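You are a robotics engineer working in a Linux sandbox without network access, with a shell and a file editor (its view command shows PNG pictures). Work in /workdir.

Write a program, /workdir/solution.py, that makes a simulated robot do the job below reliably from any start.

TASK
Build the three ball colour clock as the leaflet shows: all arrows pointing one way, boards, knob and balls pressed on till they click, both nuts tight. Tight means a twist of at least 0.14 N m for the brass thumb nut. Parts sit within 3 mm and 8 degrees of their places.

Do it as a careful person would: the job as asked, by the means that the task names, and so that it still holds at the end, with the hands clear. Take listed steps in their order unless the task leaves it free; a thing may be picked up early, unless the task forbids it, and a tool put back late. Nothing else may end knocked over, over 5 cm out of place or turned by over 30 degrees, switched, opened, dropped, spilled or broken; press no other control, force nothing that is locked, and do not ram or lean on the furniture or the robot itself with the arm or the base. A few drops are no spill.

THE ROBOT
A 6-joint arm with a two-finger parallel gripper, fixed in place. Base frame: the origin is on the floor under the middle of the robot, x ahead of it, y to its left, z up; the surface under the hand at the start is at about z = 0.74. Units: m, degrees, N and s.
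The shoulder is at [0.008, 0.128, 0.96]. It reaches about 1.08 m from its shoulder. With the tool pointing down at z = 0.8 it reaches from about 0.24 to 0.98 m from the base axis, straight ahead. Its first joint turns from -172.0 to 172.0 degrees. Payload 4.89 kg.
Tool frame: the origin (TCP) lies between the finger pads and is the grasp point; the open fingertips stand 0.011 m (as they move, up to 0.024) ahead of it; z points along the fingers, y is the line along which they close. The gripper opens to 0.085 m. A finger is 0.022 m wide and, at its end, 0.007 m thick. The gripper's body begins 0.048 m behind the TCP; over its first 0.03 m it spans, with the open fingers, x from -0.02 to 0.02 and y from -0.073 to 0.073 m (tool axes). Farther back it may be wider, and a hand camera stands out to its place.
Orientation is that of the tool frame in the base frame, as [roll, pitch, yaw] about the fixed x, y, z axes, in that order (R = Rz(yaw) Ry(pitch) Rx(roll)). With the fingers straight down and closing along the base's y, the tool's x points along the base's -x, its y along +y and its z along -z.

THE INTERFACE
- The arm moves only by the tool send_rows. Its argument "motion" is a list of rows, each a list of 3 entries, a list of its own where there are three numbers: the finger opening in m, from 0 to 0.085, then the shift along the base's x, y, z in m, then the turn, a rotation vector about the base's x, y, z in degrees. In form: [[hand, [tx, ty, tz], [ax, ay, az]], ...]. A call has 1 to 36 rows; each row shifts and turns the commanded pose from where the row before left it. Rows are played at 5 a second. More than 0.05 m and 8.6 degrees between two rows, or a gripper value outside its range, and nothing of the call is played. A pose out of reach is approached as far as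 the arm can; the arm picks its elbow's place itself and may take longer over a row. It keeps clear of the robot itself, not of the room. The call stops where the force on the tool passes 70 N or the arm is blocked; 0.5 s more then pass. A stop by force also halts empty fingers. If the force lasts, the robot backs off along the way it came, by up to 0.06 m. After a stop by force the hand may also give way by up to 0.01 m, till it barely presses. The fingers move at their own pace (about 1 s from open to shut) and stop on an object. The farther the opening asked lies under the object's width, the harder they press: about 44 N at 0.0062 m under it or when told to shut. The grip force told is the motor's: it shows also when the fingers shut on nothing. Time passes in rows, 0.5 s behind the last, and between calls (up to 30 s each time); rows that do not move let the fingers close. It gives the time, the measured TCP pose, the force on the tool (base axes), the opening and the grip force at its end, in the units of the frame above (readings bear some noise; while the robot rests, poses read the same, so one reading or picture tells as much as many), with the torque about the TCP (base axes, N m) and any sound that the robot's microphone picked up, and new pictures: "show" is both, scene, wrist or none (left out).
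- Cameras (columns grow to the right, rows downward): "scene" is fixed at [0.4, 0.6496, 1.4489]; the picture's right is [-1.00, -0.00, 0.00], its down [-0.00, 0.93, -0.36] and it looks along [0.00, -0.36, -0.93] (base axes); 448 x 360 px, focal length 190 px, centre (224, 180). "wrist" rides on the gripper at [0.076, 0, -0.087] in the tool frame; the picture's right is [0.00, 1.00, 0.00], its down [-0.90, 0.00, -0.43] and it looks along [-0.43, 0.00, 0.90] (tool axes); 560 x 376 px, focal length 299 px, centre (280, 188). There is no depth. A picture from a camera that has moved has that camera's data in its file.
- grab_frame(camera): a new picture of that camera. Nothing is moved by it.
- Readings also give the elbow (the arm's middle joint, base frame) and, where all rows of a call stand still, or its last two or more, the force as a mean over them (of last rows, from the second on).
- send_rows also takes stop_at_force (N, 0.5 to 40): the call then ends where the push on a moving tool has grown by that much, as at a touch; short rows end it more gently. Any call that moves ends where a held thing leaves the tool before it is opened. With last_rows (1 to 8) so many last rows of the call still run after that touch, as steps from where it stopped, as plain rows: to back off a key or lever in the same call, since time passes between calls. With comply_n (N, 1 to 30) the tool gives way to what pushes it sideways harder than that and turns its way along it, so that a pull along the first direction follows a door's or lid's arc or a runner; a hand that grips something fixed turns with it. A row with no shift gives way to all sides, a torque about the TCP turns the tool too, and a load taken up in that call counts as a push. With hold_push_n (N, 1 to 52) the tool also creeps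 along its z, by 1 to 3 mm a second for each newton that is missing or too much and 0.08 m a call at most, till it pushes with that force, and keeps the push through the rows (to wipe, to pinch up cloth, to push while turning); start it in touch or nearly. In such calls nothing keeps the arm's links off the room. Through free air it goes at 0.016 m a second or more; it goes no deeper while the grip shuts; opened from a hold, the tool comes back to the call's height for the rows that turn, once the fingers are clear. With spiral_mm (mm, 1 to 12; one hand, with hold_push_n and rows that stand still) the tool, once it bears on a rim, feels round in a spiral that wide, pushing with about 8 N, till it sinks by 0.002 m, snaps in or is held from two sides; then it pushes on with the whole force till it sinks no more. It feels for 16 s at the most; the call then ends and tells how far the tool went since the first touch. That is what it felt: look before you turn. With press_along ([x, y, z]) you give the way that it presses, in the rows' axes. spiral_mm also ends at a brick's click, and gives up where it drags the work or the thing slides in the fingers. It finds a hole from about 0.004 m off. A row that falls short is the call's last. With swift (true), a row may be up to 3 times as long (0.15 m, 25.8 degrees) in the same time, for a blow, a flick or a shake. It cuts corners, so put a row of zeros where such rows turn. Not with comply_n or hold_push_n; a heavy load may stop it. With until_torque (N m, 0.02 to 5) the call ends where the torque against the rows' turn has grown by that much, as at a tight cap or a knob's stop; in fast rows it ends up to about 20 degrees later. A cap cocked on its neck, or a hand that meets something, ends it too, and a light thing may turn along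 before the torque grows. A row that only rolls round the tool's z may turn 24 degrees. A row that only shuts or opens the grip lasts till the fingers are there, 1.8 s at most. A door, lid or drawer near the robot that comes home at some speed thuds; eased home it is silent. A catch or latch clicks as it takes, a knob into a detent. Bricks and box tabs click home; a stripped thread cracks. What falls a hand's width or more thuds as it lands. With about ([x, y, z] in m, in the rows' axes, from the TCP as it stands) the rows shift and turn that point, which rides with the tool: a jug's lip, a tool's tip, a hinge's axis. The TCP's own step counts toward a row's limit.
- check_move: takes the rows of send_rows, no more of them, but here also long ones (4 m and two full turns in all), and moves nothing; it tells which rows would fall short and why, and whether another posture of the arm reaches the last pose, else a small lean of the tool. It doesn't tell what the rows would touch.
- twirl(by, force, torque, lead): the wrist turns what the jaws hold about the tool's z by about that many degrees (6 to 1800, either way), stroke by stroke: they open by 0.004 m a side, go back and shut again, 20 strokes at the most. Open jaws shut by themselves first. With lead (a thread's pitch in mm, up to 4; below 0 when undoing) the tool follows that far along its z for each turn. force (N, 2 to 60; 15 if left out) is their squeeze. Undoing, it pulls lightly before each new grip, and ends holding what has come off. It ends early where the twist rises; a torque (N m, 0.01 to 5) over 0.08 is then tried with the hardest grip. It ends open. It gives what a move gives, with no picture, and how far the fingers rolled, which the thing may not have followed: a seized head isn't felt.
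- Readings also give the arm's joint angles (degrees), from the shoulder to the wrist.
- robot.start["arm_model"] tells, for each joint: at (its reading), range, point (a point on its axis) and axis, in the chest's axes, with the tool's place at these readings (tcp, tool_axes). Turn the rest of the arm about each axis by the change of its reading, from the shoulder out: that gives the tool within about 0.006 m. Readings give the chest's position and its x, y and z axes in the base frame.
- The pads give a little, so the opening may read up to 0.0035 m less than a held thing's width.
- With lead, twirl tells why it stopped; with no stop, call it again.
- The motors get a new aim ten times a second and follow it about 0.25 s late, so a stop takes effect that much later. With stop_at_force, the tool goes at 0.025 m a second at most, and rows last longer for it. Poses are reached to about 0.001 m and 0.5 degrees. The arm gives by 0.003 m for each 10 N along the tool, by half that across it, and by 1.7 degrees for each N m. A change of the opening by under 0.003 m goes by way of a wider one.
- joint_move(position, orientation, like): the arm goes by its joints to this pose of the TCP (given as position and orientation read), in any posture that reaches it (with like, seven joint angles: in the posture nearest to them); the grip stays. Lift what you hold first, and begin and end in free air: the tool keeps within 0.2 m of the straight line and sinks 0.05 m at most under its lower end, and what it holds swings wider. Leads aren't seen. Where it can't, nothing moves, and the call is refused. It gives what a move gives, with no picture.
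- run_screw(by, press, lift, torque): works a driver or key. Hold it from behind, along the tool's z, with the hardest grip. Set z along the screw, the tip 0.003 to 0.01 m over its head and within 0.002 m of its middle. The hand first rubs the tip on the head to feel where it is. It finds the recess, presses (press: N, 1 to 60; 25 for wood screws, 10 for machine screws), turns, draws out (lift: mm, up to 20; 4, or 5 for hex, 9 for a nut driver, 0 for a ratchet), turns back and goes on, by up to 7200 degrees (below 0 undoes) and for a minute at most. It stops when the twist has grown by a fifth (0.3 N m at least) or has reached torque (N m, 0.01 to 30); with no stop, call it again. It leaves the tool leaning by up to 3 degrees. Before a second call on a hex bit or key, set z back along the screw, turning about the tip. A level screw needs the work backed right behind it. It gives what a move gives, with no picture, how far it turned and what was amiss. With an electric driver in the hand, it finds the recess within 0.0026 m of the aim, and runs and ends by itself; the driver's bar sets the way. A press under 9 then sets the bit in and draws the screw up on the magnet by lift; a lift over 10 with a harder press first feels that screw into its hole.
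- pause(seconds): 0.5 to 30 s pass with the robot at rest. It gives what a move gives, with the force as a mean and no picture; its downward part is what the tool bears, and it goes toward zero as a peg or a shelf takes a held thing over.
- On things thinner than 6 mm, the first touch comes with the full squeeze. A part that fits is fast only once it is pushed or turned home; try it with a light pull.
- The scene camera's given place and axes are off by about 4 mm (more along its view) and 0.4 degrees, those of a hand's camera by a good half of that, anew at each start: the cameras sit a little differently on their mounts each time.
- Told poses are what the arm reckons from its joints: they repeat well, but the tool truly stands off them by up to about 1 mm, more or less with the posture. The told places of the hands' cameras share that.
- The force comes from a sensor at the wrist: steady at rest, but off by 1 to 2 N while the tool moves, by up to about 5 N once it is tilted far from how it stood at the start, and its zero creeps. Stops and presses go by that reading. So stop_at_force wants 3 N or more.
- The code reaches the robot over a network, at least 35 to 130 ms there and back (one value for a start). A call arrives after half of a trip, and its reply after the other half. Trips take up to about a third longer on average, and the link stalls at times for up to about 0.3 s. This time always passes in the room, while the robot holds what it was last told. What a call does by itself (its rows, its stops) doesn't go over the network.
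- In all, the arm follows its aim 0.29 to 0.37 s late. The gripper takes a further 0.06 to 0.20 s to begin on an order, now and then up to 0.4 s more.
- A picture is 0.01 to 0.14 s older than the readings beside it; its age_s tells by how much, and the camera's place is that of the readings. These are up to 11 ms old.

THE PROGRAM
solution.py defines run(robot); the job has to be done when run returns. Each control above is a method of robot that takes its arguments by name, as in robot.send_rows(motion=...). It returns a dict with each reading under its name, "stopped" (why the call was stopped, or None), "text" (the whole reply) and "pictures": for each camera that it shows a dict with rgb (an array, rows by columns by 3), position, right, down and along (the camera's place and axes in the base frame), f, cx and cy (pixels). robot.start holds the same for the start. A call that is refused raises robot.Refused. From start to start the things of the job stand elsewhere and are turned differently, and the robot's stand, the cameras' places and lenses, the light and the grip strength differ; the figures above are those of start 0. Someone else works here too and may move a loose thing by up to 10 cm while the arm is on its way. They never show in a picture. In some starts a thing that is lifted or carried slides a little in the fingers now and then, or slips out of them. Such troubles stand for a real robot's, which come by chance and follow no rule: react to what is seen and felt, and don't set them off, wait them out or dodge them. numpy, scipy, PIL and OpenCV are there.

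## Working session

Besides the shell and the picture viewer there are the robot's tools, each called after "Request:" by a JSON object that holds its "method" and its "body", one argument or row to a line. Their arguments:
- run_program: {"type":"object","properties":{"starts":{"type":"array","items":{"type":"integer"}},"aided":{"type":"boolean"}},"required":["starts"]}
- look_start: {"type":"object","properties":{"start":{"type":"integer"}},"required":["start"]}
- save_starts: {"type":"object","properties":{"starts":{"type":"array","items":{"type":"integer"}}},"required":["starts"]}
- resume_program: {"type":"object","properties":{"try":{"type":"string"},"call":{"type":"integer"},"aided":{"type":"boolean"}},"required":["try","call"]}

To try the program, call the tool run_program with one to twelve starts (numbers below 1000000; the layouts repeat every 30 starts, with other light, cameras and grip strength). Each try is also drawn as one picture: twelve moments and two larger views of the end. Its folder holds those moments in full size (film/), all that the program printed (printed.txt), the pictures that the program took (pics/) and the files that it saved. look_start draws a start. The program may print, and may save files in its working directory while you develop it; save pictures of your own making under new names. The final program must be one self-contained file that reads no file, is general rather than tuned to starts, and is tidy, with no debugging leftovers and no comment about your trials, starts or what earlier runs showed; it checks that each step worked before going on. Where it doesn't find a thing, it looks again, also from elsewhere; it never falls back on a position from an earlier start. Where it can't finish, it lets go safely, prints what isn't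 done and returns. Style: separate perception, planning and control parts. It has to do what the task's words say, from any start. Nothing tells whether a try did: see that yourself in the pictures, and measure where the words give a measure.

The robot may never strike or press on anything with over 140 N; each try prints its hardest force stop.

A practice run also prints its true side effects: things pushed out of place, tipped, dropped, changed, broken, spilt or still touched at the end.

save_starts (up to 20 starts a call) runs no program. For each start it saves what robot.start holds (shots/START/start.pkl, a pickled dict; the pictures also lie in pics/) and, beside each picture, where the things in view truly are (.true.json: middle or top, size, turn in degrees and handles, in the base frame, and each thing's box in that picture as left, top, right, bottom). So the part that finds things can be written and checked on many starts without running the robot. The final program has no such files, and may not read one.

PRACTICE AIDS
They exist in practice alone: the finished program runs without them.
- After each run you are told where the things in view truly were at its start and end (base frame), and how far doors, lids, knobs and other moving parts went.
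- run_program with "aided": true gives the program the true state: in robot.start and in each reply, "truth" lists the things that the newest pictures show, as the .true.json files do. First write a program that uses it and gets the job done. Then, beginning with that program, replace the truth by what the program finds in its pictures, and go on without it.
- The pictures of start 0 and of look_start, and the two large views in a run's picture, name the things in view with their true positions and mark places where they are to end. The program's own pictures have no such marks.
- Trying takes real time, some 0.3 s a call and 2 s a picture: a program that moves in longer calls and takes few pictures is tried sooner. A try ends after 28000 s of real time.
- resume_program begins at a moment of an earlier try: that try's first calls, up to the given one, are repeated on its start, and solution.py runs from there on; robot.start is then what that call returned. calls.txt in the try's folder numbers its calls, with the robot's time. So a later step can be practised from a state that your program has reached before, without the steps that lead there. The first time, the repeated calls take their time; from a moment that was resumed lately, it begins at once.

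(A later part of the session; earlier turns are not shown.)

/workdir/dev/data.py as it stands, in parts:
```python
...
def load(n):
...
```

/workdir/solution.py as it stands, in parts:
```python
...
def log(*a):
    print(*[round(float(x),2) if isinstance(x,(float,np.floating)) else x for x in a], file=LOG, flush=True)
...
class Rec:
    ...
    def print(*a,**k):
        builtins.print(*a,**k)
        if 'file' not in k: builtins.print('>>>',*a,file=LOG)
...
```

```bash
cd /workdir; cp solution.py dev/sol_020.py; sed -n '3,400p' runs/020_start5/log.txt | cut -c1-170
```

```text
red board t = 44.0 call 23
  inspect knob -> red 0.76 tilt 3 T: [-0.3  0.2  0.2] yaw -0 tilt 0
  grasp direct pitch -8 off 0.0 cost 2.6 margin 6.0 at [-0.11 -0.16  0.01]
  last look [ 0.27 -0.15 -0.03  0.    0.    0.17] 0.88 250
  gripped 24.0 23.9 43.7 [0.3, -0.4, 0.1] [-0.49 -0.   -0.26]
  held [ 0.93  0.08  0.43  0.6  -0.13 -0.38] 0.72 T: [ 0.4 -0.1 -0.3] yaw 0 tilt 0
  held [ 0.03 -0.06 -0.01  0.38 -0.24  0.06] 0.65 T: [ 0.2 -0.1  0.5] yaw 0 tilt 3
  base [ 0.09 -0.12 -0.11 -0.    0.02 -0.04] 0.88 378
  aimed [-0.31  0.18  0.12 -0.1  -0.06 -0.25]
  touch 4.0 entry 7.0 [1.1, 0.0, -1.3] 
   ! heard: snap stopped in row 11: the force on the tool changed by as much as was asked; the commanded po
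  press 14 [0.6, 0.3, 1.0]
  base [ 0.01 -0.   -0.03  0.01  0.01  0.14] 0.85 793
  measured [ 0.14  0.26  0.91 -0.1  -0.57 -0.36] 0.74 fast True T: [-0.   0.3  0.2] yaw -0 tilt 2
blue board t = 128.7 call 55
  inspect blue -> blue 0.73 tilt 0 T: [ 0.  -0.4  0. ] yaw -0 tilt 0
  grasp direct pitch 0 off 0.0 cost 0.0 margin 6.0 at [-0.18  0.05  0.02]
  last look [ 0.12  0.44  0.08 -0.02 -0.01  0.12] 0.81 318
  gripped 45.9 45.7 43.1 [-0.1, -0.1, -0.1] [0.23 0.   0.03]
  held [ 0.46  0.08 -0.19 -0.02  0.34  0.03] 0.73 T: [-0.4 -0.5 -0.1] yaw -0 tilt 0
  held [ 0.1   0.01 -0.02 -0.1  -0.05  0.05] 0.69 T: [-0.4  0.   0.3] yaw 0 tilt 0
  base [-0.12  0.18  0.01 -0.01 -0.01 -0.06] 0.87 433
  aimed [-0.45 -0.7   0.03  0.12 -0.01  0.07]
   ! heard: snap stopped in row 13: the force on the tool changed by as much as was asked; the commanded po
  touch 0.3 entry 7.0 [-1.8, -0.2, 0.3] 
  base [-0.27 -0.34 -0.17  0.01 -0.    0.08] 0.8 1470
  measured [-0.04  0.1   0.11  0.01  0.22  0.1 ] 0.77 fast True T: [ 0.3  0.1 -0.4] yaw 0 tilt 0
left green board t = 193.7 call 86
  inspect green -> green 0.74 tilt 4 T: [ 0.3 -0.1 -0. ] yaw 0 tilt 0
  grasp direct pitch 0 off 0.0 cost 0.15 margin 6.0 at [ 0.01 -0.16  0.01]
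  last look [-0.13  0.09 -0.04 -0.01  0.02  0.31] 0.79 227
  gripped 20.0 19.8 43.8 [0.4, 0.1, -0.1] [ 0.03 -0.   -0.22]
  held [ 0.21 -0.02  0.53 -0.19  0.89  0.17] 0.58 T: [-0.3 -0.5 -1.1] yaw 0 tilt 0
  held [ 0.07  0.04  0.31 -0.34  0.22  0.63] 0.6 T: [-0.4  0.5 -1.3] yaw -0 tilt 3
  base [-0.25  0.12  0.14  0.01  0.    0.09] 0.69 730
  aimed [-0.58  0.7   0.24  0.   -0.08  0.07]
  touch 4.9 entry 7.0 [0.0, -0.2, 0.2] 
   ! heard: snap stopped in row 11: the force on the tool changed by as much as was asked; the commanded po
  press 14 [0.6, -0.7, 0.7]
  base [-0.    0.06  0.03  0.   -0.02 -0.01] 0.71 1467
  measured [-0.09 -0.19  0.75 -2.38  2.73  0.38] 0.79 fast True T: [ 0.2 -0.2 -0.7] yaw -1 tilt 2
middle green board t = 257.5 call 117
  inspect green -> green 0.56 tilt 0 T: [ 0.1  0.2 -0.9] yaw -0 tilt 0
  grasp direct pitch 0 off 0.0 cost 0.08 margin 6.0 at [-0.37  0.02  0.01]
  last look [-0.14  0.1   0.   -0.01 -0.03  0.13] 0.77 282
  gripped 30.8 30.8 43.6 [0.1, 0.1, 0.7] [ 0.09  0.   -0.07]
  held [ 0.08 -0.24 -0.14 -0.31  2.48  0.27] 0.63 T: [-0.4  0.3 -0.8] yaw -0 tilt 0
  held [ 0.21 -0.11 -0.04  0.04 -0.14 -0.35] 0.59 T: [ 0.3 -0.2 -0.9] yaw -1 tilt 3
  base [ 0.26  0.05 -0.12 -0.02 -0.02 -0.02] 0.71 1227
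  aimed [ 0.13 -0.03  0.04  0.06 -0.15 -0.02]
  touch 5.5 entry 7.0 [0.0, -3.2, 0.9] 
  held [ 0.05 -0.02 -0.12  0.04 -0.39 -0.13] 0.6 T: [-0.3 -0.2 -0.9] yaw 0 tilt 2
  base [-0.13 -0.09 -0.   -0.01 -0.01  0.02] 0.71 1237
  aimed [ 0.12  0.19  0.16 -0.25 -0.3  -0.43]
  touch 4.6 entry 7.0 [0.9, 0.0, -0.6] 
   ! heard: snap stopped in row 11: the force on the tool changed by as much as was asked; the commanded po
  press 14 [0.9, -0.3, 0.4]
  base [-0.19  0.    0.09  0.01  0.01 -0.  ] 0.77 2316
  measured [ 0.12  0.01  0.37  0.7  -0.82 -0.48] 0.77 fast True T: [-0.4  0.2 -1.2] yaw -0 tilt 2
right green board t = 327.5 call 155
  inspect green -> green 0.66 tilt 23 T: [ 0.5  0.1 -0.7] yaw 1 tilt 21
  grasp direct pitch 0 off 0.0 cost 0.96 margin 6.0 at [-0.22 -0.15  0.01]
  last look [ 0.13  0.02 -0.07 -0.02  0.03  0.41] 0.63 282
  gripped 30.8 30.8 44.1 [1.8, -1.4, -0.3] [0.1  0.   0.56]
  held [ 1.27 -0.24 -2.75  0.61  4.71 -2.25] 0.55 T: [-0.9 -0.4  0.3] yaw 3 tilt 22
  park [-0.18  0.04  0.03] (-44.905635045492524, array([0., 0., 0.])) tilt 4.75
  held [-0.21 -0.16  0.58 -0.01 -3.37 -0.06] 0.71 T: [-0.9  0.7  0.2] yaw 3 tilt 4
  inspect green -> green 0.68 tilt 1 T: [ 0.2 -0.1 -0.2] yaw -0 tilt 0
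  grasp direct pitch 0 off 0.0 cost 0.03 margin 6.0 at [-0.18  0.04  0.01]
  last look [ 0.06 -0.17 -0.02 -0.01 -0.01  0.06] 0.85 227
  gripped 20.0 19.8 43.6 [0.3, -0.3, 0.2] [ 0.01  0.   -0.09]
  held [-0.83  0.08  0.69  0.2  -0.26  0.18] 0.69 T: [ 0.2  0.4 -1. ] yaw -0 tilt 0
  held [ 0.27  0.06  0.41  0.12 -1.33 -0.33] 0.56 T: [-0.  -0.5 -0.3] yaw 0 tilt 1
  base [-0.08  0.08 -0.03  0.02 -0.    0.01] 0.77 1087
  aimed [-0.21  0.05 -0.06  0.03  0.2   0.01]
  touch 4.8 entry 7.0 [1.0, 0.1, -0.7] 
   ! heard: snap stopped in row 11: the force on the tool changed by as much as was asked; the commanded po
  press 14 [0.1, -0.5, 0.2]
  base [ 0.06  0.04 -0.02 -0.01  0.02 -0.04] 0.72 3108
  measured [ 0.06 -0.29  0.61 -2.4   0.54 -0.26] 0.74 fast True T: [ 0.2 -0.1 -1. ] yaw -0 tilt 2
knob t = 433.5 call 210
  inspect knob -> knob 0.74 tilt 0 T: [-0.4  0.3  0.1] yaw 0 tilt 0
  grasp direct pitch 0 off 0.0 cost 0.0 margin 6.0 at [-0.24 -0.03  0.02]
  last look [-0.01 -0.31 -0.01  0.    0.    0.  ] 0.86 111
  gripped 16.7 17.4 43.9 [0.2, 0.2, 0.2] [-0.57  0.   -0.53]
  held [ 0.13  0.01  0.28 -0.07 -0.9  -0.  ] 0.62 T: [ 0.5 -0.7 -0.9] yaw 0 tilt 1
  held [ 0.15 -0.02  0.18 -0.22  3.28  0.02] 0.5 T: [-0.6 -0.1 -1.1] yaw 0 tilt 1
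  base [ 0.14 -0.62 -0.02  0.04  0.01  0.05] 0.73 1722
  aimed [ 0.34 -0.92  0.13  0.35 -0.3  -0.35]
  touch 0.9 entry 9.5 [-0.9, 0.9, 1.2] 
   ! heard: snap stopped in row 8: the force on the tool changed by as much as was asked; the commanded pos
  press 14 [-1.0, 0.1, 0.7]
  base [ 0.23  0.2  -0.07  0.02  0.   -0.03] 0.77 3236
  measured [ 0.03  0.18  0.09  0.45 -1.91  0.01] 0.83 fast True T: [-0.6 -0.  -0.7] yaw 0 tilt 0
left spacer t = 505.0 call 243
  inspect spacer -> spacer 0.76 tilt 0 T: [ 0.1 -0.2 -0.1] yaw 0 tilt 0
  grasp direct pitch 0 off 0.0 cost 0.0 margin 6.0 at [-0.27 -0.05  0.02]
  last look [ 0.1   0.26 -0.01 -0.01 -0.    0.  ] 0.69 123
  gripped 14.9 15.1 43.5 [-0.1, -0.3, 0.3] [ 0.02  0.   -0.23]
  held [-0.05  0.05 -0.22  0.1  -0.22  0.  ] 0.73 T: [ 0.3  0.3 -0.5] yaw 0 tilt 0
  held [ 0.09 -0.02  0.01 -0.15  0.55  0.  ] 0.56 T: [-0.3 -0.2 -0.3] yaw 0 tilt 0
  base [-0.45  0.13  0.01 -0.   -0.02  0.01] 0.73 1008
  aimed [ 0.12 -0.71 -0.02  0.03  0.28  0.04]
  touch -0.0 entry 33.0 [0.1, -0.6, 4.4] 
  base [ 0.3   0.    0.23 -0.    0.03  0.2 ] 0.67 1985
  measured [ 0.38 -0.49  0.08  0.52 -0.19 -0.01] 0.87 fast True T: [-0.2  0.1 -0.1] yaw 0 tilt 0
right spacer t = 568.2 call 274
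  inspect spacer -> spacer 0.78 tilt 0 T: [ 0.  -0.3 -0. ] yaw 0 tilt 0
  grasp direct pitch 0 off 0.0 cost 0.0 margin 6.0 at [-0.15 -0.03  0.02]
  last look [-0.4   0.44  0.01  0.   -0.01 -0.  ] 0.81 123
  gripped 14.9 15.1 43.4 [0.0, -0.1, 0.6] [ 0.14  0.   -0.24]
  held [ 0.07  0.03 -0.11 -0.12  0.46  0.  ] 0.7 T: [-0.3  0.3 -0.6] yaw 0 tilt 0
  held [ 0.22  0.1  -0.23  0.08 -0.32 -0.  ] 0.68 T: [0.  0.5 0.3] yaw 0 tilt 0
  base [ 0.32  0.46 -0.01  0.    0.01 -0.28] 0.86 997
  aimed [ 0.78 -0.28  0.81 -0.01  0.07 -0.01]
  touch 0.2 entry 33.0 [-0.4, -0.3, 4.1] 
  base [-0.41 -0.14 -0.01 -0.01  0.02  0.21] 0.68 2089
  measured [ 0.69 -0.85  0.18 -0.54 -0.09 -0.  ] 0.7 fast True T: [-0.6  0.1 -0.4] yaw 0 tilt 0
bar t = 631.4 call 305
  inspect bar -> bar 0.75 tilt 0 T: [-0.2 -0.1  0.3] yaw -0 tilt 0
  grasp direct pitch 0 off 0.0 cost 0.02 margin 6.0 at [-0.   -0.08  0.03]
  last look [ 0.03 -0.16  0.02 -0.02 -0.06 -0.03] 0.86 303
  gripped 38.1 38.0 43.3 [0.2, 0.3, 0.3] [ 0.02 -0.   -0.48]
  held [ 0.09  0.12  0.16 -0.23  0.22  0.13] 0.87 T: [0.  0.4 0.3] yaw -0 tilt 0
  held [-0.08 -0.01  0.14 -0.12 -0.12 -0.03] 0.87 T: [ 0.1 -0.1  0.1] yaw -0 tilt 0
  base [ 0.08 -0.2   0.04  0.01 -0.01 -0.02] 0.74 783
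  aimed [-0.43  0.    0.41  0.14 -0.44 -0.11]
  touch 2.2 entry 15.0 [0.0, 0.0, 0.7] 
  base [ 0.11 -0.   -0.12  0.01 -0.01 -0.04] 0.77 2143
  measured [ 0.1   0.51  0.05 -0.7   0.49 -0.1 ] 0.76 fast True T: [-0.  -0.2 -0.3] yaw 0 tilt 0
left nut t = 685.5 call 335
  inspect nut -> nut 0.79 tilt 0 T: [-0.5 -0.2 -0.3] yaw 0 tilt 0
  grasp direct pitch 0 off 0.0 cost 2.4 margin 6.0 at [0.31 0.15 0.01]
  last look [-0.1  -0.16  0.02 -0.01  0.01  0.  ] 0.64 132
  gripped 21.9 21.1 43.9 [-0.3, -0.1, 0.3] [ 0.05 -0.   -0.07]
  held [ 0.13  0.04  0.09  0.04 -0.61  0.  ] 0.54 T: [-0.4 -0.5 -0.3] yaw 0 tilt 0
   !  stopped in row 20: the held thing left the tool; the commanded pose is now the measured on
>>> left nut: the part slipped out of the fingers
left nut t = 724.3 call 353
search [('ball', np.float32(0.62), 0), ('ball', np.float32(0.68), 0), ('nut', np.float32(0.74), 0), ('ball', np.float32(0.81), 0), ('nut', np.float32(0.8), 0)]
  inspect nut -> nut 0.86 tilt 0 T: [-0.3 -0.1 -0.2] yaw 0 tilt 0
  grasp direct pitch 0 off 0.0 cost 0.0 margin 6.0 at [0.19 0.13 0.01]
  last look [ 0.   -0.1   0.03  0.02 -0.    0.  ] 0.74 132
  gripped 21.6 21.1 44.3 [0.2, 0.3, 0.5] [ 0.01 -0.   -0.5 ]
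  held [-0.5   0.04  0.18 -0.17 -0.02 -0.  ] 0.74 T: [-0.5  0.  -0.4] yaw 0 tilt 0
  held [-0.01  0.01 -0.15 -0.15 -2.18 -0.01] 0.67 T: [ 0.   0.3 -0.5] yaw 0 tilt 1
  base [-0.59 -0.07 -0.04 -0.01 -0.04 -0.14] 0.84 639
  aimed [ 0.14  0.16  0.21 -0.21 -0.02  0.09]
  touch 6.7 entry 10.0 [0.2, 0.3, 0.5] 
  started [-0.11 -0.17  6.21] [-0.3, -0.1, 2.8] [-0.07 -0.02  0.03]
  twirl 0.7  134.1 strokes: 7
  twirl 3.3  153.7 strokes: 6
   !  the twist at the wrist rose to the torque asked for
  twirl 2.9 the twist at the wrist rose to the torque asked for -34.0 stopped: the twist at the wrist rose to the torque asked for
  base [ 0.33 -0.03  0.16  0.03  0.01  0.35] 0.71 1024
  measured [-0.14  0.33  0.27  0.49  0.17 -0.02] 0.81 fast False T: [ 0.  -0.2  0.2] yaw 0 tilt 0
right nut t = 954.7 call 397
  inspect nut -> nut 0.78 tilt 0 T: [ 0.3 -0.1 -0.2] yaw 0 tilt 0
  grasp direct pitch 0 off 0.0 cost 0.0 margin 6.0 at [ 0.37 -0.08  0.01]
  last look [-0.16 -0.3   0.01  0.   -0.   -0.  ] 0.56 132
  gripped 21.6 21.1 43.6 [0.4, 0.3, 0.3] [ 0.19 -0.   -0.09]
  held [-0.29  0.05  0.24 -0.05  0.98  0.  ] 0.6 T: [ 0.5 -0.1 -0.3] yaw 0 tilt 1
  held [ 0.1   0.02 -0.07 -0.06 -0.11  0.  ] 0.72 T: [ 0.1  0.7 -0.3] yaw 0 tilt 1
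  base [-0.19  0.48 -0.03  0.02  0.01 -0.06] 0.71 1089
  aimed [-0.62 -0.01  0.76 -0.07 -0.23 -0.04]
  touch 6.5 entry 10.0 [0.8, -0.3, 0.2] 
  started [-0.07 -0.66  6.06] [2.0, -1.0, 5.0] [-0.04  0.06  0.02]
  twirl 2.0  148.0 strokes: 7
  twirl 3.8  147.8 strokes: 6
   !  the twist at the wrist rose to the torque asked for
  twirl 3.8 the twist at the wrist rose to the torque asked for 58.9 stopped: the twist at the wrist rose to the torque asked for
   !  stopped in row 3: the torque grew by the amount asked; the commanded pose is now the measu
  tighten 0.2 stopped in row 3: the torque grew by the 1.0 [-0.06  0.05 -0.2 ] 43.9
   !  stopped in row 3: the torque grew by the amount asked; the commanded pose is now the measu
  tighten 0.2 stopped in row 3: the torque grew by the 0.9 [-0.05  0.14 -0.22] 43.1
  base [ 0.1  -0.7  -0.12  0.03  0.02 -0.15] 0.72 2041
  measured [-0.09 -0.22  0.16 -1.5   0.74 -0.04] 0.69 fast True T: [-0.4 -0.9 -0.5] yaw 0 tilt 0
left ball t = 1194.8 call 443
  inspect ball -> ball 0.71 tilt 0 T: [ 0.2 -0.  -0.5] yaw 0 tilt 0
  grasp direct pitch 0 off 0.0 cost 0.0 margin 6.0 at [0.29 0.02 0.03]
  last look [ 0.12  0.17  0.05 -0.   -0.   -0.  ] 0.9 82
  gripped 39.7 39.7 42.3 [0.3, 0.2, 0.0] [-0.29  0.   -0.07]
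  held [ 0.36  0.1  -0.94 -0.   -0.   -0.  ] 0.87 T: [0.1 0.  0.4] yaw 0 tilt 0
  held [ 0.29  0.   -0.33 -0.   -0.   -0.  ] 0.96 T: [ 0.1 -0.5  0.7] yaw 0 tilt 1
  base [-0.1   0.19 -0.03 -0.01  0.01 -0.1 ] 0.71 731
  aimed [-0.26 -0.45 -0.53 -0.08  0.36 -0.19]
   ! heard: snap stopped in row 14: the force on the tool changed by as much as was asked; the commanded po
  touch 1.4 entry 9.5 [0.5, -0.1, 0.8] 
  base [-0.01 -0.21  0.07  0.02 -0.    0.14] 0.75 1647
  measured [-0.42 -0.3   0.74  0.   -0.    1.58] 0.84 fast True T: [-0.3 -0.3 -0. ] yaw 0 tilt 0
middle ball t = 1261.7 call 476
  inspect ball -> ball 0.71 tilt 0 T: [ 0.1  0.3 -0.9] yaw 0 tilt 0
  grasp direct pitch 0 off 0.0 cost 0.0 margin 6.0 at [ 0.21 -0.02  0.03]
  last look [ 0.2   0.26  0.02 -0.   -0.   -0.  ] 0.97 82
  gripped 39.7 39.7 43.8 [0.6, 0.4, 0.1] [-0.91 -0.   -0.24]
  held [ 0.47  0.12 -1.32  0.   -0.    0.  ] 0.88 T: [-0.3  0.5 -0.6] yaw 0 tilt 0
  held [ 0.46 -0.   -0.43 -0.   -0.   -0.  ] 0.97 T: [-0.4 -0.6  0.8] yaw 0 tilt 0
  base [ 0.18  0.43  0.01 -0.03 -0.01  0.06] 0.71 1116
  aimed [ 0.05 -0.09 -0.03 -0.05  0.11 -0.29]
   ! heard: snap stopped in row 15: the force on the tool changed by as much as was asked; the commanded po
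  touch 1.4 entry 9.5 [-0.6, -1.3, -1.3] 
  base [-0.11 -0.26  0.12 -0.02 -0.03 -0.02] 0.76 2130
  measured [-0.62 -0.4   0.85 -0.   -0.    0.68] 0.87 fast True T: [ 0.1 -0.6  0.2] yaw 0 tilt 0
right ball t = 1329.6 call 509
  inspect ball -> ball 0.74 tilt 0 T: [-0.2 -0.2 -0.8] yaw 0 tilt 0
  grasp direct pitch 0 off 0.0 cost 0.0 margin 6.0 at [ 0.32 -0.07  0.03]
  last look [ 0.22  0.04  0.07  0.   -0.    0.  ] 0.78 82
  gripped 39.2 39.7 42.5 [0.4, 0.3, 0.2] [ 0.36 -0.   -0.07]
  held [-0.6   0.12 -0.84  0.   -0.    0.  ] 0.87 T: [-0.3 -0.1 -0.3] yaw 0 tilt 2
  held [-2.62 -0.    0.8  -0.   -0.   -0.  ] 0.83 T: [-1.   0.4  1.7] yaw 0 tilt 92
  base [ 0.24  0.19  0.02  0.   -0.   -0.14] 0.75 876
  aimed [-0.1  -0.11 -0.6  -0.11 -0.1  -0.05]
  touch 9.8 entry 9.5 [0.2, 0.3, 1.6] 
  held [-0.27 -0.01  0.3  -0.   -0.   -0.  ] 0.9 T: [-0.1  0.2  0.7] yaw 0 tilt 92
  base [ 0.16 -0.16  0.04 -0.   -0.    0.14] 0.73 891
  aimed [-0.11  0.07 -0.05 -0.11 -0.1  -0.19]
  touch 9.5 entry 9.5 [0.8, 0.3, 1.5] 
  held [-0.05 -0.    0.06 -0.    0.   -0.  ] 0.89 T: [-0.6 -0.1  0.8] yaw 0 tilt 92
  base [-0.23 -0.13  0.01  0.   -0.    0.  ] 0.74 890
  aimed [-0.23 -0.51 -0.72  0.03  0.19  0.11]
  touch 9.6 entry 9.5 [0.6, 0.6, 0.9] 
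  spiral 8.9 0, 106.5, 133.2, 89.7, 41.7]
elbow: [0.2209, 0.1108, 1.3382]
joints allow a turn about the tool's z of: [130.0, -210.0]
the tool went since the first touch: [0.0011, 0.0036, -0.0001]
chest position: [-0.0003, -0.0, 0.9602]
chest axes: [[1.0, 0.0, 0.0002], [0.0, 1.0, 0.0001], [-0.0002, -0.0001, 1.0]]
>>> right ball: the part doesn't go on
right ball t = 1426.8 call 551
  park [ 0.16 -0.08  0.04] (-44.90563504549253, array([45.89, 46.04,  0.  ])) tilt 65.0
  held [-0.17  0.07 -0.11  0.    0.    0.  ] 0.89 T: [ 0.2 -0.5  0.2] yaw 0 tilt 30
  inspect ball -> ball 0.68 tilt 65 T: [-0.  -0.7 -0.1] yaw 0 tilt 21
  grasp staged pitch 35 off 0.0 cost 1.75 margin 6.0 at [ 0.15 -0.08  0.03]
  last look [-0.27  0.25  0.11  0.    0.    0.  ] 0.85 82
  gripped 39.2 39.7 42.2 [-0.4, 1.6, -1.0] [-0.39 -0.   -0.1 ]
  held [-0.01  0.11 -0.82  0.   -0.    0.  ] 0.98 T: [-0.7  0.9 -0.4] yaw 0 tilt 23
  park [ 0.16 -0.08  0.03] (-44.90563504549253, array([45.89, 46.04,  0.  ])) tilt 159.17
  held [ 0.21  0.05 -0.2   0.    0.    0.  ] 0.91 T: [-0.1  0.   1. ] yaw 0 tilt 79
  inspect ball -> ball 0.67 tilt 159 T: [-0.   0.3 -0.2] yaw 0 tilt 83
  grasp direct pitch -65 off 0.0 cost 3.25 margin 6.0 at [ 0.15 -0.08  0.03]
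  last look [ 0.24 -0.09  0.06 -0.   -0.    0.  ] 0.83 82
  gripped 39.7 39.7 42.7 [2.7, -0.5, 0.7] [-0.13 -0.   -0.22]
  held [ 0.34  0.13 -0.12 -0.   -0.   -0.  ] 0.97 T: [-0.1 -0.   0.5] yaw 0 tilt 83
  held [-0.31 -0.   -2.   -0.    0.   -0.  ] 0.85 T: [-0.6 -0.1 -0.8] yaw 0 tilt 0
  base [-0.34  0.33 -0.07  0.04  0.01  0.02] 0.79 672
  aimed [ 0.34 -0.11 -0.97  0.12 -0.5  -0.  ]
   ! heard: snap stopped in row 15: the force on the tool changed by as much as was asked; the commanded po
  touch 0.2 entry 9.5 [0.6, 0.4, -0.8] 
  base [ 0.19 -0.24  0.08 -0.01  0.02 -0.01] 0.75 2205
  measured [-0.56 -0.4   0.72 -0.   -0.    1.33] 0.88 fast True T: [-0.2 -0.1  0.1] yaw 0 tilt 0
>>> The clock is built.
>>> cpu 75 calls 619
```

View /workdir/runs/020_start5/film.png

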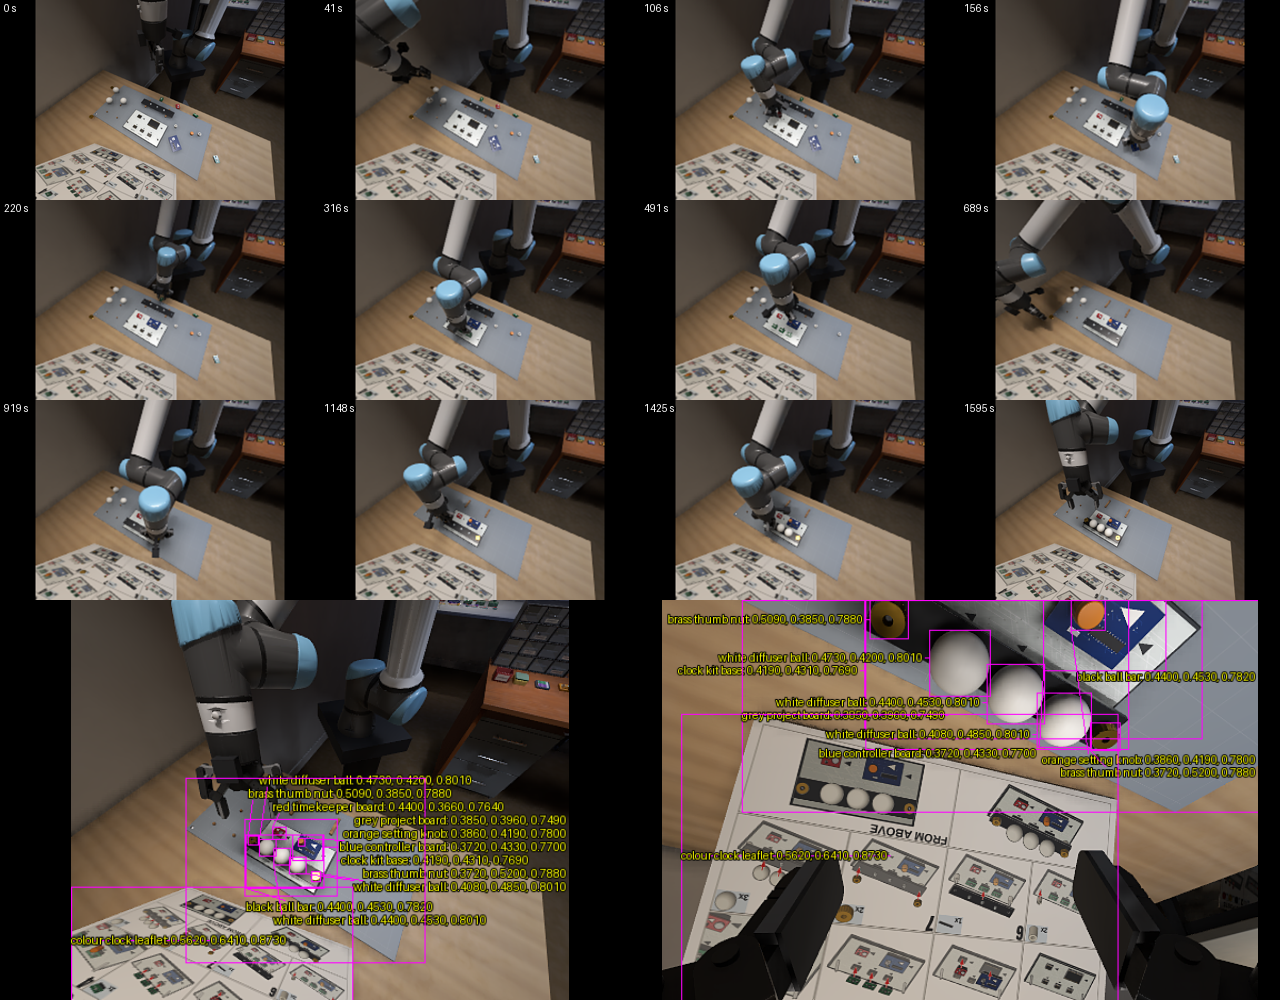

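```bash
cd /workdir; ls -l --time-style=full-iso runs/019_start5/log.txt runs/020_start5/log.txt runs/020_start6/log.txt runs/020_start5/film.png solution.py| cut -c30-; ls runs/020_start5/pics | wc -l; du -sh runs/020_start5; grep -E "twirl|tighten|started|>>>|grasp|measured" runs/020_start6/log.txt | cut -c1-150; python3 - <<'E'
import pickle,collections
L=pickle.load(open('runs/020_start5/log.pkl','rb')); t=0; T=collections.Counter(); N=collections.Counter()
for n,k,o in L[1:]:
    key=n+(' guard' if 'stop_at_force' in k else '')+(' fingers' if n=='send_rows' and len(k['motion'])==2 and not any(k['motion'][0][1]) else '')
    if 'time' in o: T[key]+=o['time']-t; t=o['time']
    N[key]+=1
print(T,N)
for n,k,o in L[1:]:
    if n=='twirl': print(o['time'],o['position'],o['joint angles'][-1],[l for l in o['text'].split('\n') if not l.startswith(('time','pos','ori','ft_','grip','fing','joint a','elbow','chest'))])
print([o.keys() for n,k,o in L[1:] if n=='grab_frame'][0])
E
```

```text
481 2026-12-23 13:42:07.239787398 +0000 runs/019_start5/log.txt
828 1970-01-01 00:00:00.000000000 +0000 runs/020_start5/film.png
713 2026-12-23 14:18:27.299056774 +0000 runs/020_start5/log.txt
010 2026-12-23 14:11:55.291074378 +0000 runs/020_start6/log.txt
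887 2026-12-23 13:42:38.639153268 +0000 solution.py
282
40M	runs/020_start5
  grasp direct pitch -8 off 0.0 cost 0.4 margin 6.0 at [-0.31  0.13  0.01]
  measured [ 0.27  0.08  0.3   1.27 -0.51 -0.06] 0.78 fast True T: [ 0.1  0.4 -0.9] yaw -0 tilt 1
  grasp direct pitch 0 off 0.0 cost 0.0 margin 6.0 at [-0.23  0.06  0.02]
  measured [ 0.06  0.04  0.03  0.19  0.46 -0.02] 0.75 fast True T: [-0.   0.6 -0.8] yaw 0 tilt 0
  grasp direct pitch 0 off 0.0 cost 0.0 margin 6.0 at [-0.41  0.04  0.01]
  measured [ 0.17 -0.53  0.88 -2.44  0.2  -0.02] 0.72 fast True T: [-0.2 -0.2 -1. ] yaw 0 tilt 2
  grasp direct pitch 25 off 0.0 cost 1.79 margin 6.0 at [-0.09  0.15  0.01]
  measured [ 0.19 -0.25  0.53  0.42  0.39 -0.16] 0.72 fast True T: [ 0.4  0.1 -1.5] yaw -0 tilt 1
  grasp direct pitch 0 off 0.0 cost 0.0 margin 6.0 at [-0.38 -0.08  0.01]
stopped in row 2: it sank and bears again, or is held from two sides; the commanded pose is now the measured one
  measured [-0.04 -0.29  1.07 -2.86  0.38  0.66] 0.72 fast True T: [-0.2  0.1 -1. ] yaw 1 tilt 4
  grasp direct pitch 0 off 0.0 cost 0.0 margin 6.0 at [-0.1  -0.16  0.01]
  measured [ 0.29 -0.01  0.51 -0.77 -1.9   0.03] 0.83 fast True T: [-0.2  0.4 -0.8] yaw 0 tilt 0
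  grasp direct pitch 0 off 0.0 cost 0.0 margin 6.0 at [ 0.08 -0.18  0.01]
  measured [ 0.13 -0.36  0.38  0.82 -0.18  0.29] 0.81 fast True T: [ 0.3  0.1 -0.8] yaw 0 tilt 0
  grasp direct pitch 0 off 0.0 cost 0.0 margin 6.0 at [ 0.   -0.18  0.01]
  measured [ 0.56  0.32  0.14  0.45  0.06 -0.03] 0.81 fast True T: [-0.2  0.2 -0.7] yaw 0 tilt 0
  grasp direct pitch 0 off 0.0 cost 0.01 margin 6.0 at [-0.   -0.08  0.02]
  measured [ 0.27 -0.19  0.06  0.09  0.04 -0.05] 0.7 fast True T: [-0.7  0.5 -0.6] yaw 0 tilt 0
  grasp direct pitch 0 off 0.0 cost 0.0 margin 6.0 at [-0.16 -0.12  0.01]
  started [-0.37 -0.01  5.98] [0.2, -2.2, 4.2] [0.13 0.09 0.  ]
  twirl 2.1  134.2 strokes: 7
  twirl 4.9  153.9 strokes: 6
  twirl 5.3 the twist at the wrist rose to the torque asked for -37.2 stopped: the twist at the wrist rose to the torque asked for
  tighten 0.2 stopped in row 5: the torque grew by the 3.8 [ 0.03  0.16 -0.03] 23.0
  tighten 0.2 stopped in row 6: the torque grew by the 4.3 [ 0.05  0.29 -0.05] 22.8
  measured [ 0.12  0.26  0.43  1.22  0.   -0.03] 0.72 fast True T: [-0.1  0.4 -0.4] yaw 0 tilt 0
  grasp direct pitch 0 off 0.0 cost 0.0 margin 6.0 at [ 0.21 -0.11  0.01]
  started [ 0.07 -0.73  5.96] [0.7, -0.5, 2.7] [0.05 0.18 0.02]
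  twirl 1.8  31.3 strokes: 7
  twirl 5.3 the twist at the wrist rose to the torque asked for 50.5 stopped: the twist at the wrist rose to the torque asked for
  tighten 0.2 stopped in row 5: the torque grew by the 3.9 [ 0.03  0.21 -0.06] 23.2
  tighten 0.2 stopped in row 6: the torque grew by the 4.3 [-0.08  0.17 -0.05] 22.8
  measured [ 0.55 -0.13  0.07 -1.62 -1.45  0.04] 0.65 fast True T: [ 0.1  0.2 -0.7] yaw 0 tilt 0
  grasp direct pitch 0 off 0.0 cost 0.0 margin 6.0 at [ 0.14 -0.18  0.02]
  measured [-0.51 -0.32  0.95 -0.   -0.    0.23] 0.85 fast True T: [-0.8  0.5 -0.2] yaw 0 tilt 0
  grasp direct pitch 0 off 0.0 cost 0.0 margin 6.0 at [ 0.21 -0.17  0.02]
  measured [ 0.19  0.09  0.57 -0.    0.    0.33] 0.63 fast True T: [ 0.4 -0.  -0.8] yaw 0 tilt 0
  grasp direct pitch 0 off 0.0 cost 0.0 margin 6.0 at [0.16 0.07 0.03]
  measured [-0.49 -0.36  1.04 -0.   -0.    1.1 ] 0.85 fast True T: [-0.8  0.2 -0.3] yaw 0 tilt 0
>>> The clock is built.
>>> cpu 43 calls 509
Counter({'send_rows': 684.7999999999988, 'send_rows guard': 400.69999999999976, 'twirl': 306.9, 'send_rows fingers': 202.90000000000143}) Counter({'send_rows': 198, 'send_rows guard': 197, 'grab_frame': 139, 'send_rows fingers': 79, 'twirl': 6})
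855.2 [0.3723, 0.5198, 0.8133] 134.1 ['mean force: [0.03, -0.29, 0.1]', 'strokes: 7']
919.1 [0.3723, 0.5195, 0.8107] 153.7 ['mean force: [0.47, -0.32, -0.28]', 'strokes: 6']
942.8 [0.3723, 0.5194, 0.8111] -34.0 ['mean force: [0.08, 0.44, 0.11]', 'strokes: 2', 'stopped: the twist at the wrist rose to the torque asked for']
1083.3 [0.5088, 0.3845, 0.8122] 148.0 ['mean force: [0.23, 0.51, 0.11]', 'strokes: 7']
1147.9 [0.5083, 0.3847, 0.8104] 147.8 ['mean force: [0.25, 0.3, -0.11]', 'strokes: 6']
1171.9 [0.5085, 0.3846, 0.8104] 58.9 ['mean force: [0.46, 0.87, 0.06]', 'strokes: 3', 'stopped: the twist at the wrist rose to the torque asked for']
dict_keys(['stopped', 'text', 'taken', 'truth', 'pictures'])
```

```bash
cd /workdir; ls; wc -l src/*.py; cat mk.sh
```

```text
__pycache__
dev
lst.py
lst2.py
mk.sh
pics
runs
shots
solution.py
src
start0
  109 src/a_head.py
  224 src/b_shapes.py
   93 src/c_kit.py
  130 src/d_view.py
   68 src/e_fit.py
  427 src/f_find.py
  103 src/g_bench.py
  146 src/h_kin.py
  210 src/i_grasp.py
   72 src/k_arm.py
  149 src/l_eyes.py
  182 src/m_hands.py
   92 src/n_job.py
 2005 total
#!/bin/sh
# sh mk.sh dbg -> development build with logs; sh mk.sh final -> clean build
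if [ "$1" = final ]; then cat src/[a-y]_*.py | grep -v '#D$' > solution.py; else cat src/[a-y]_*.py dev/$1.py > solution.py; fi
python3 -m py_compile solution.py
```

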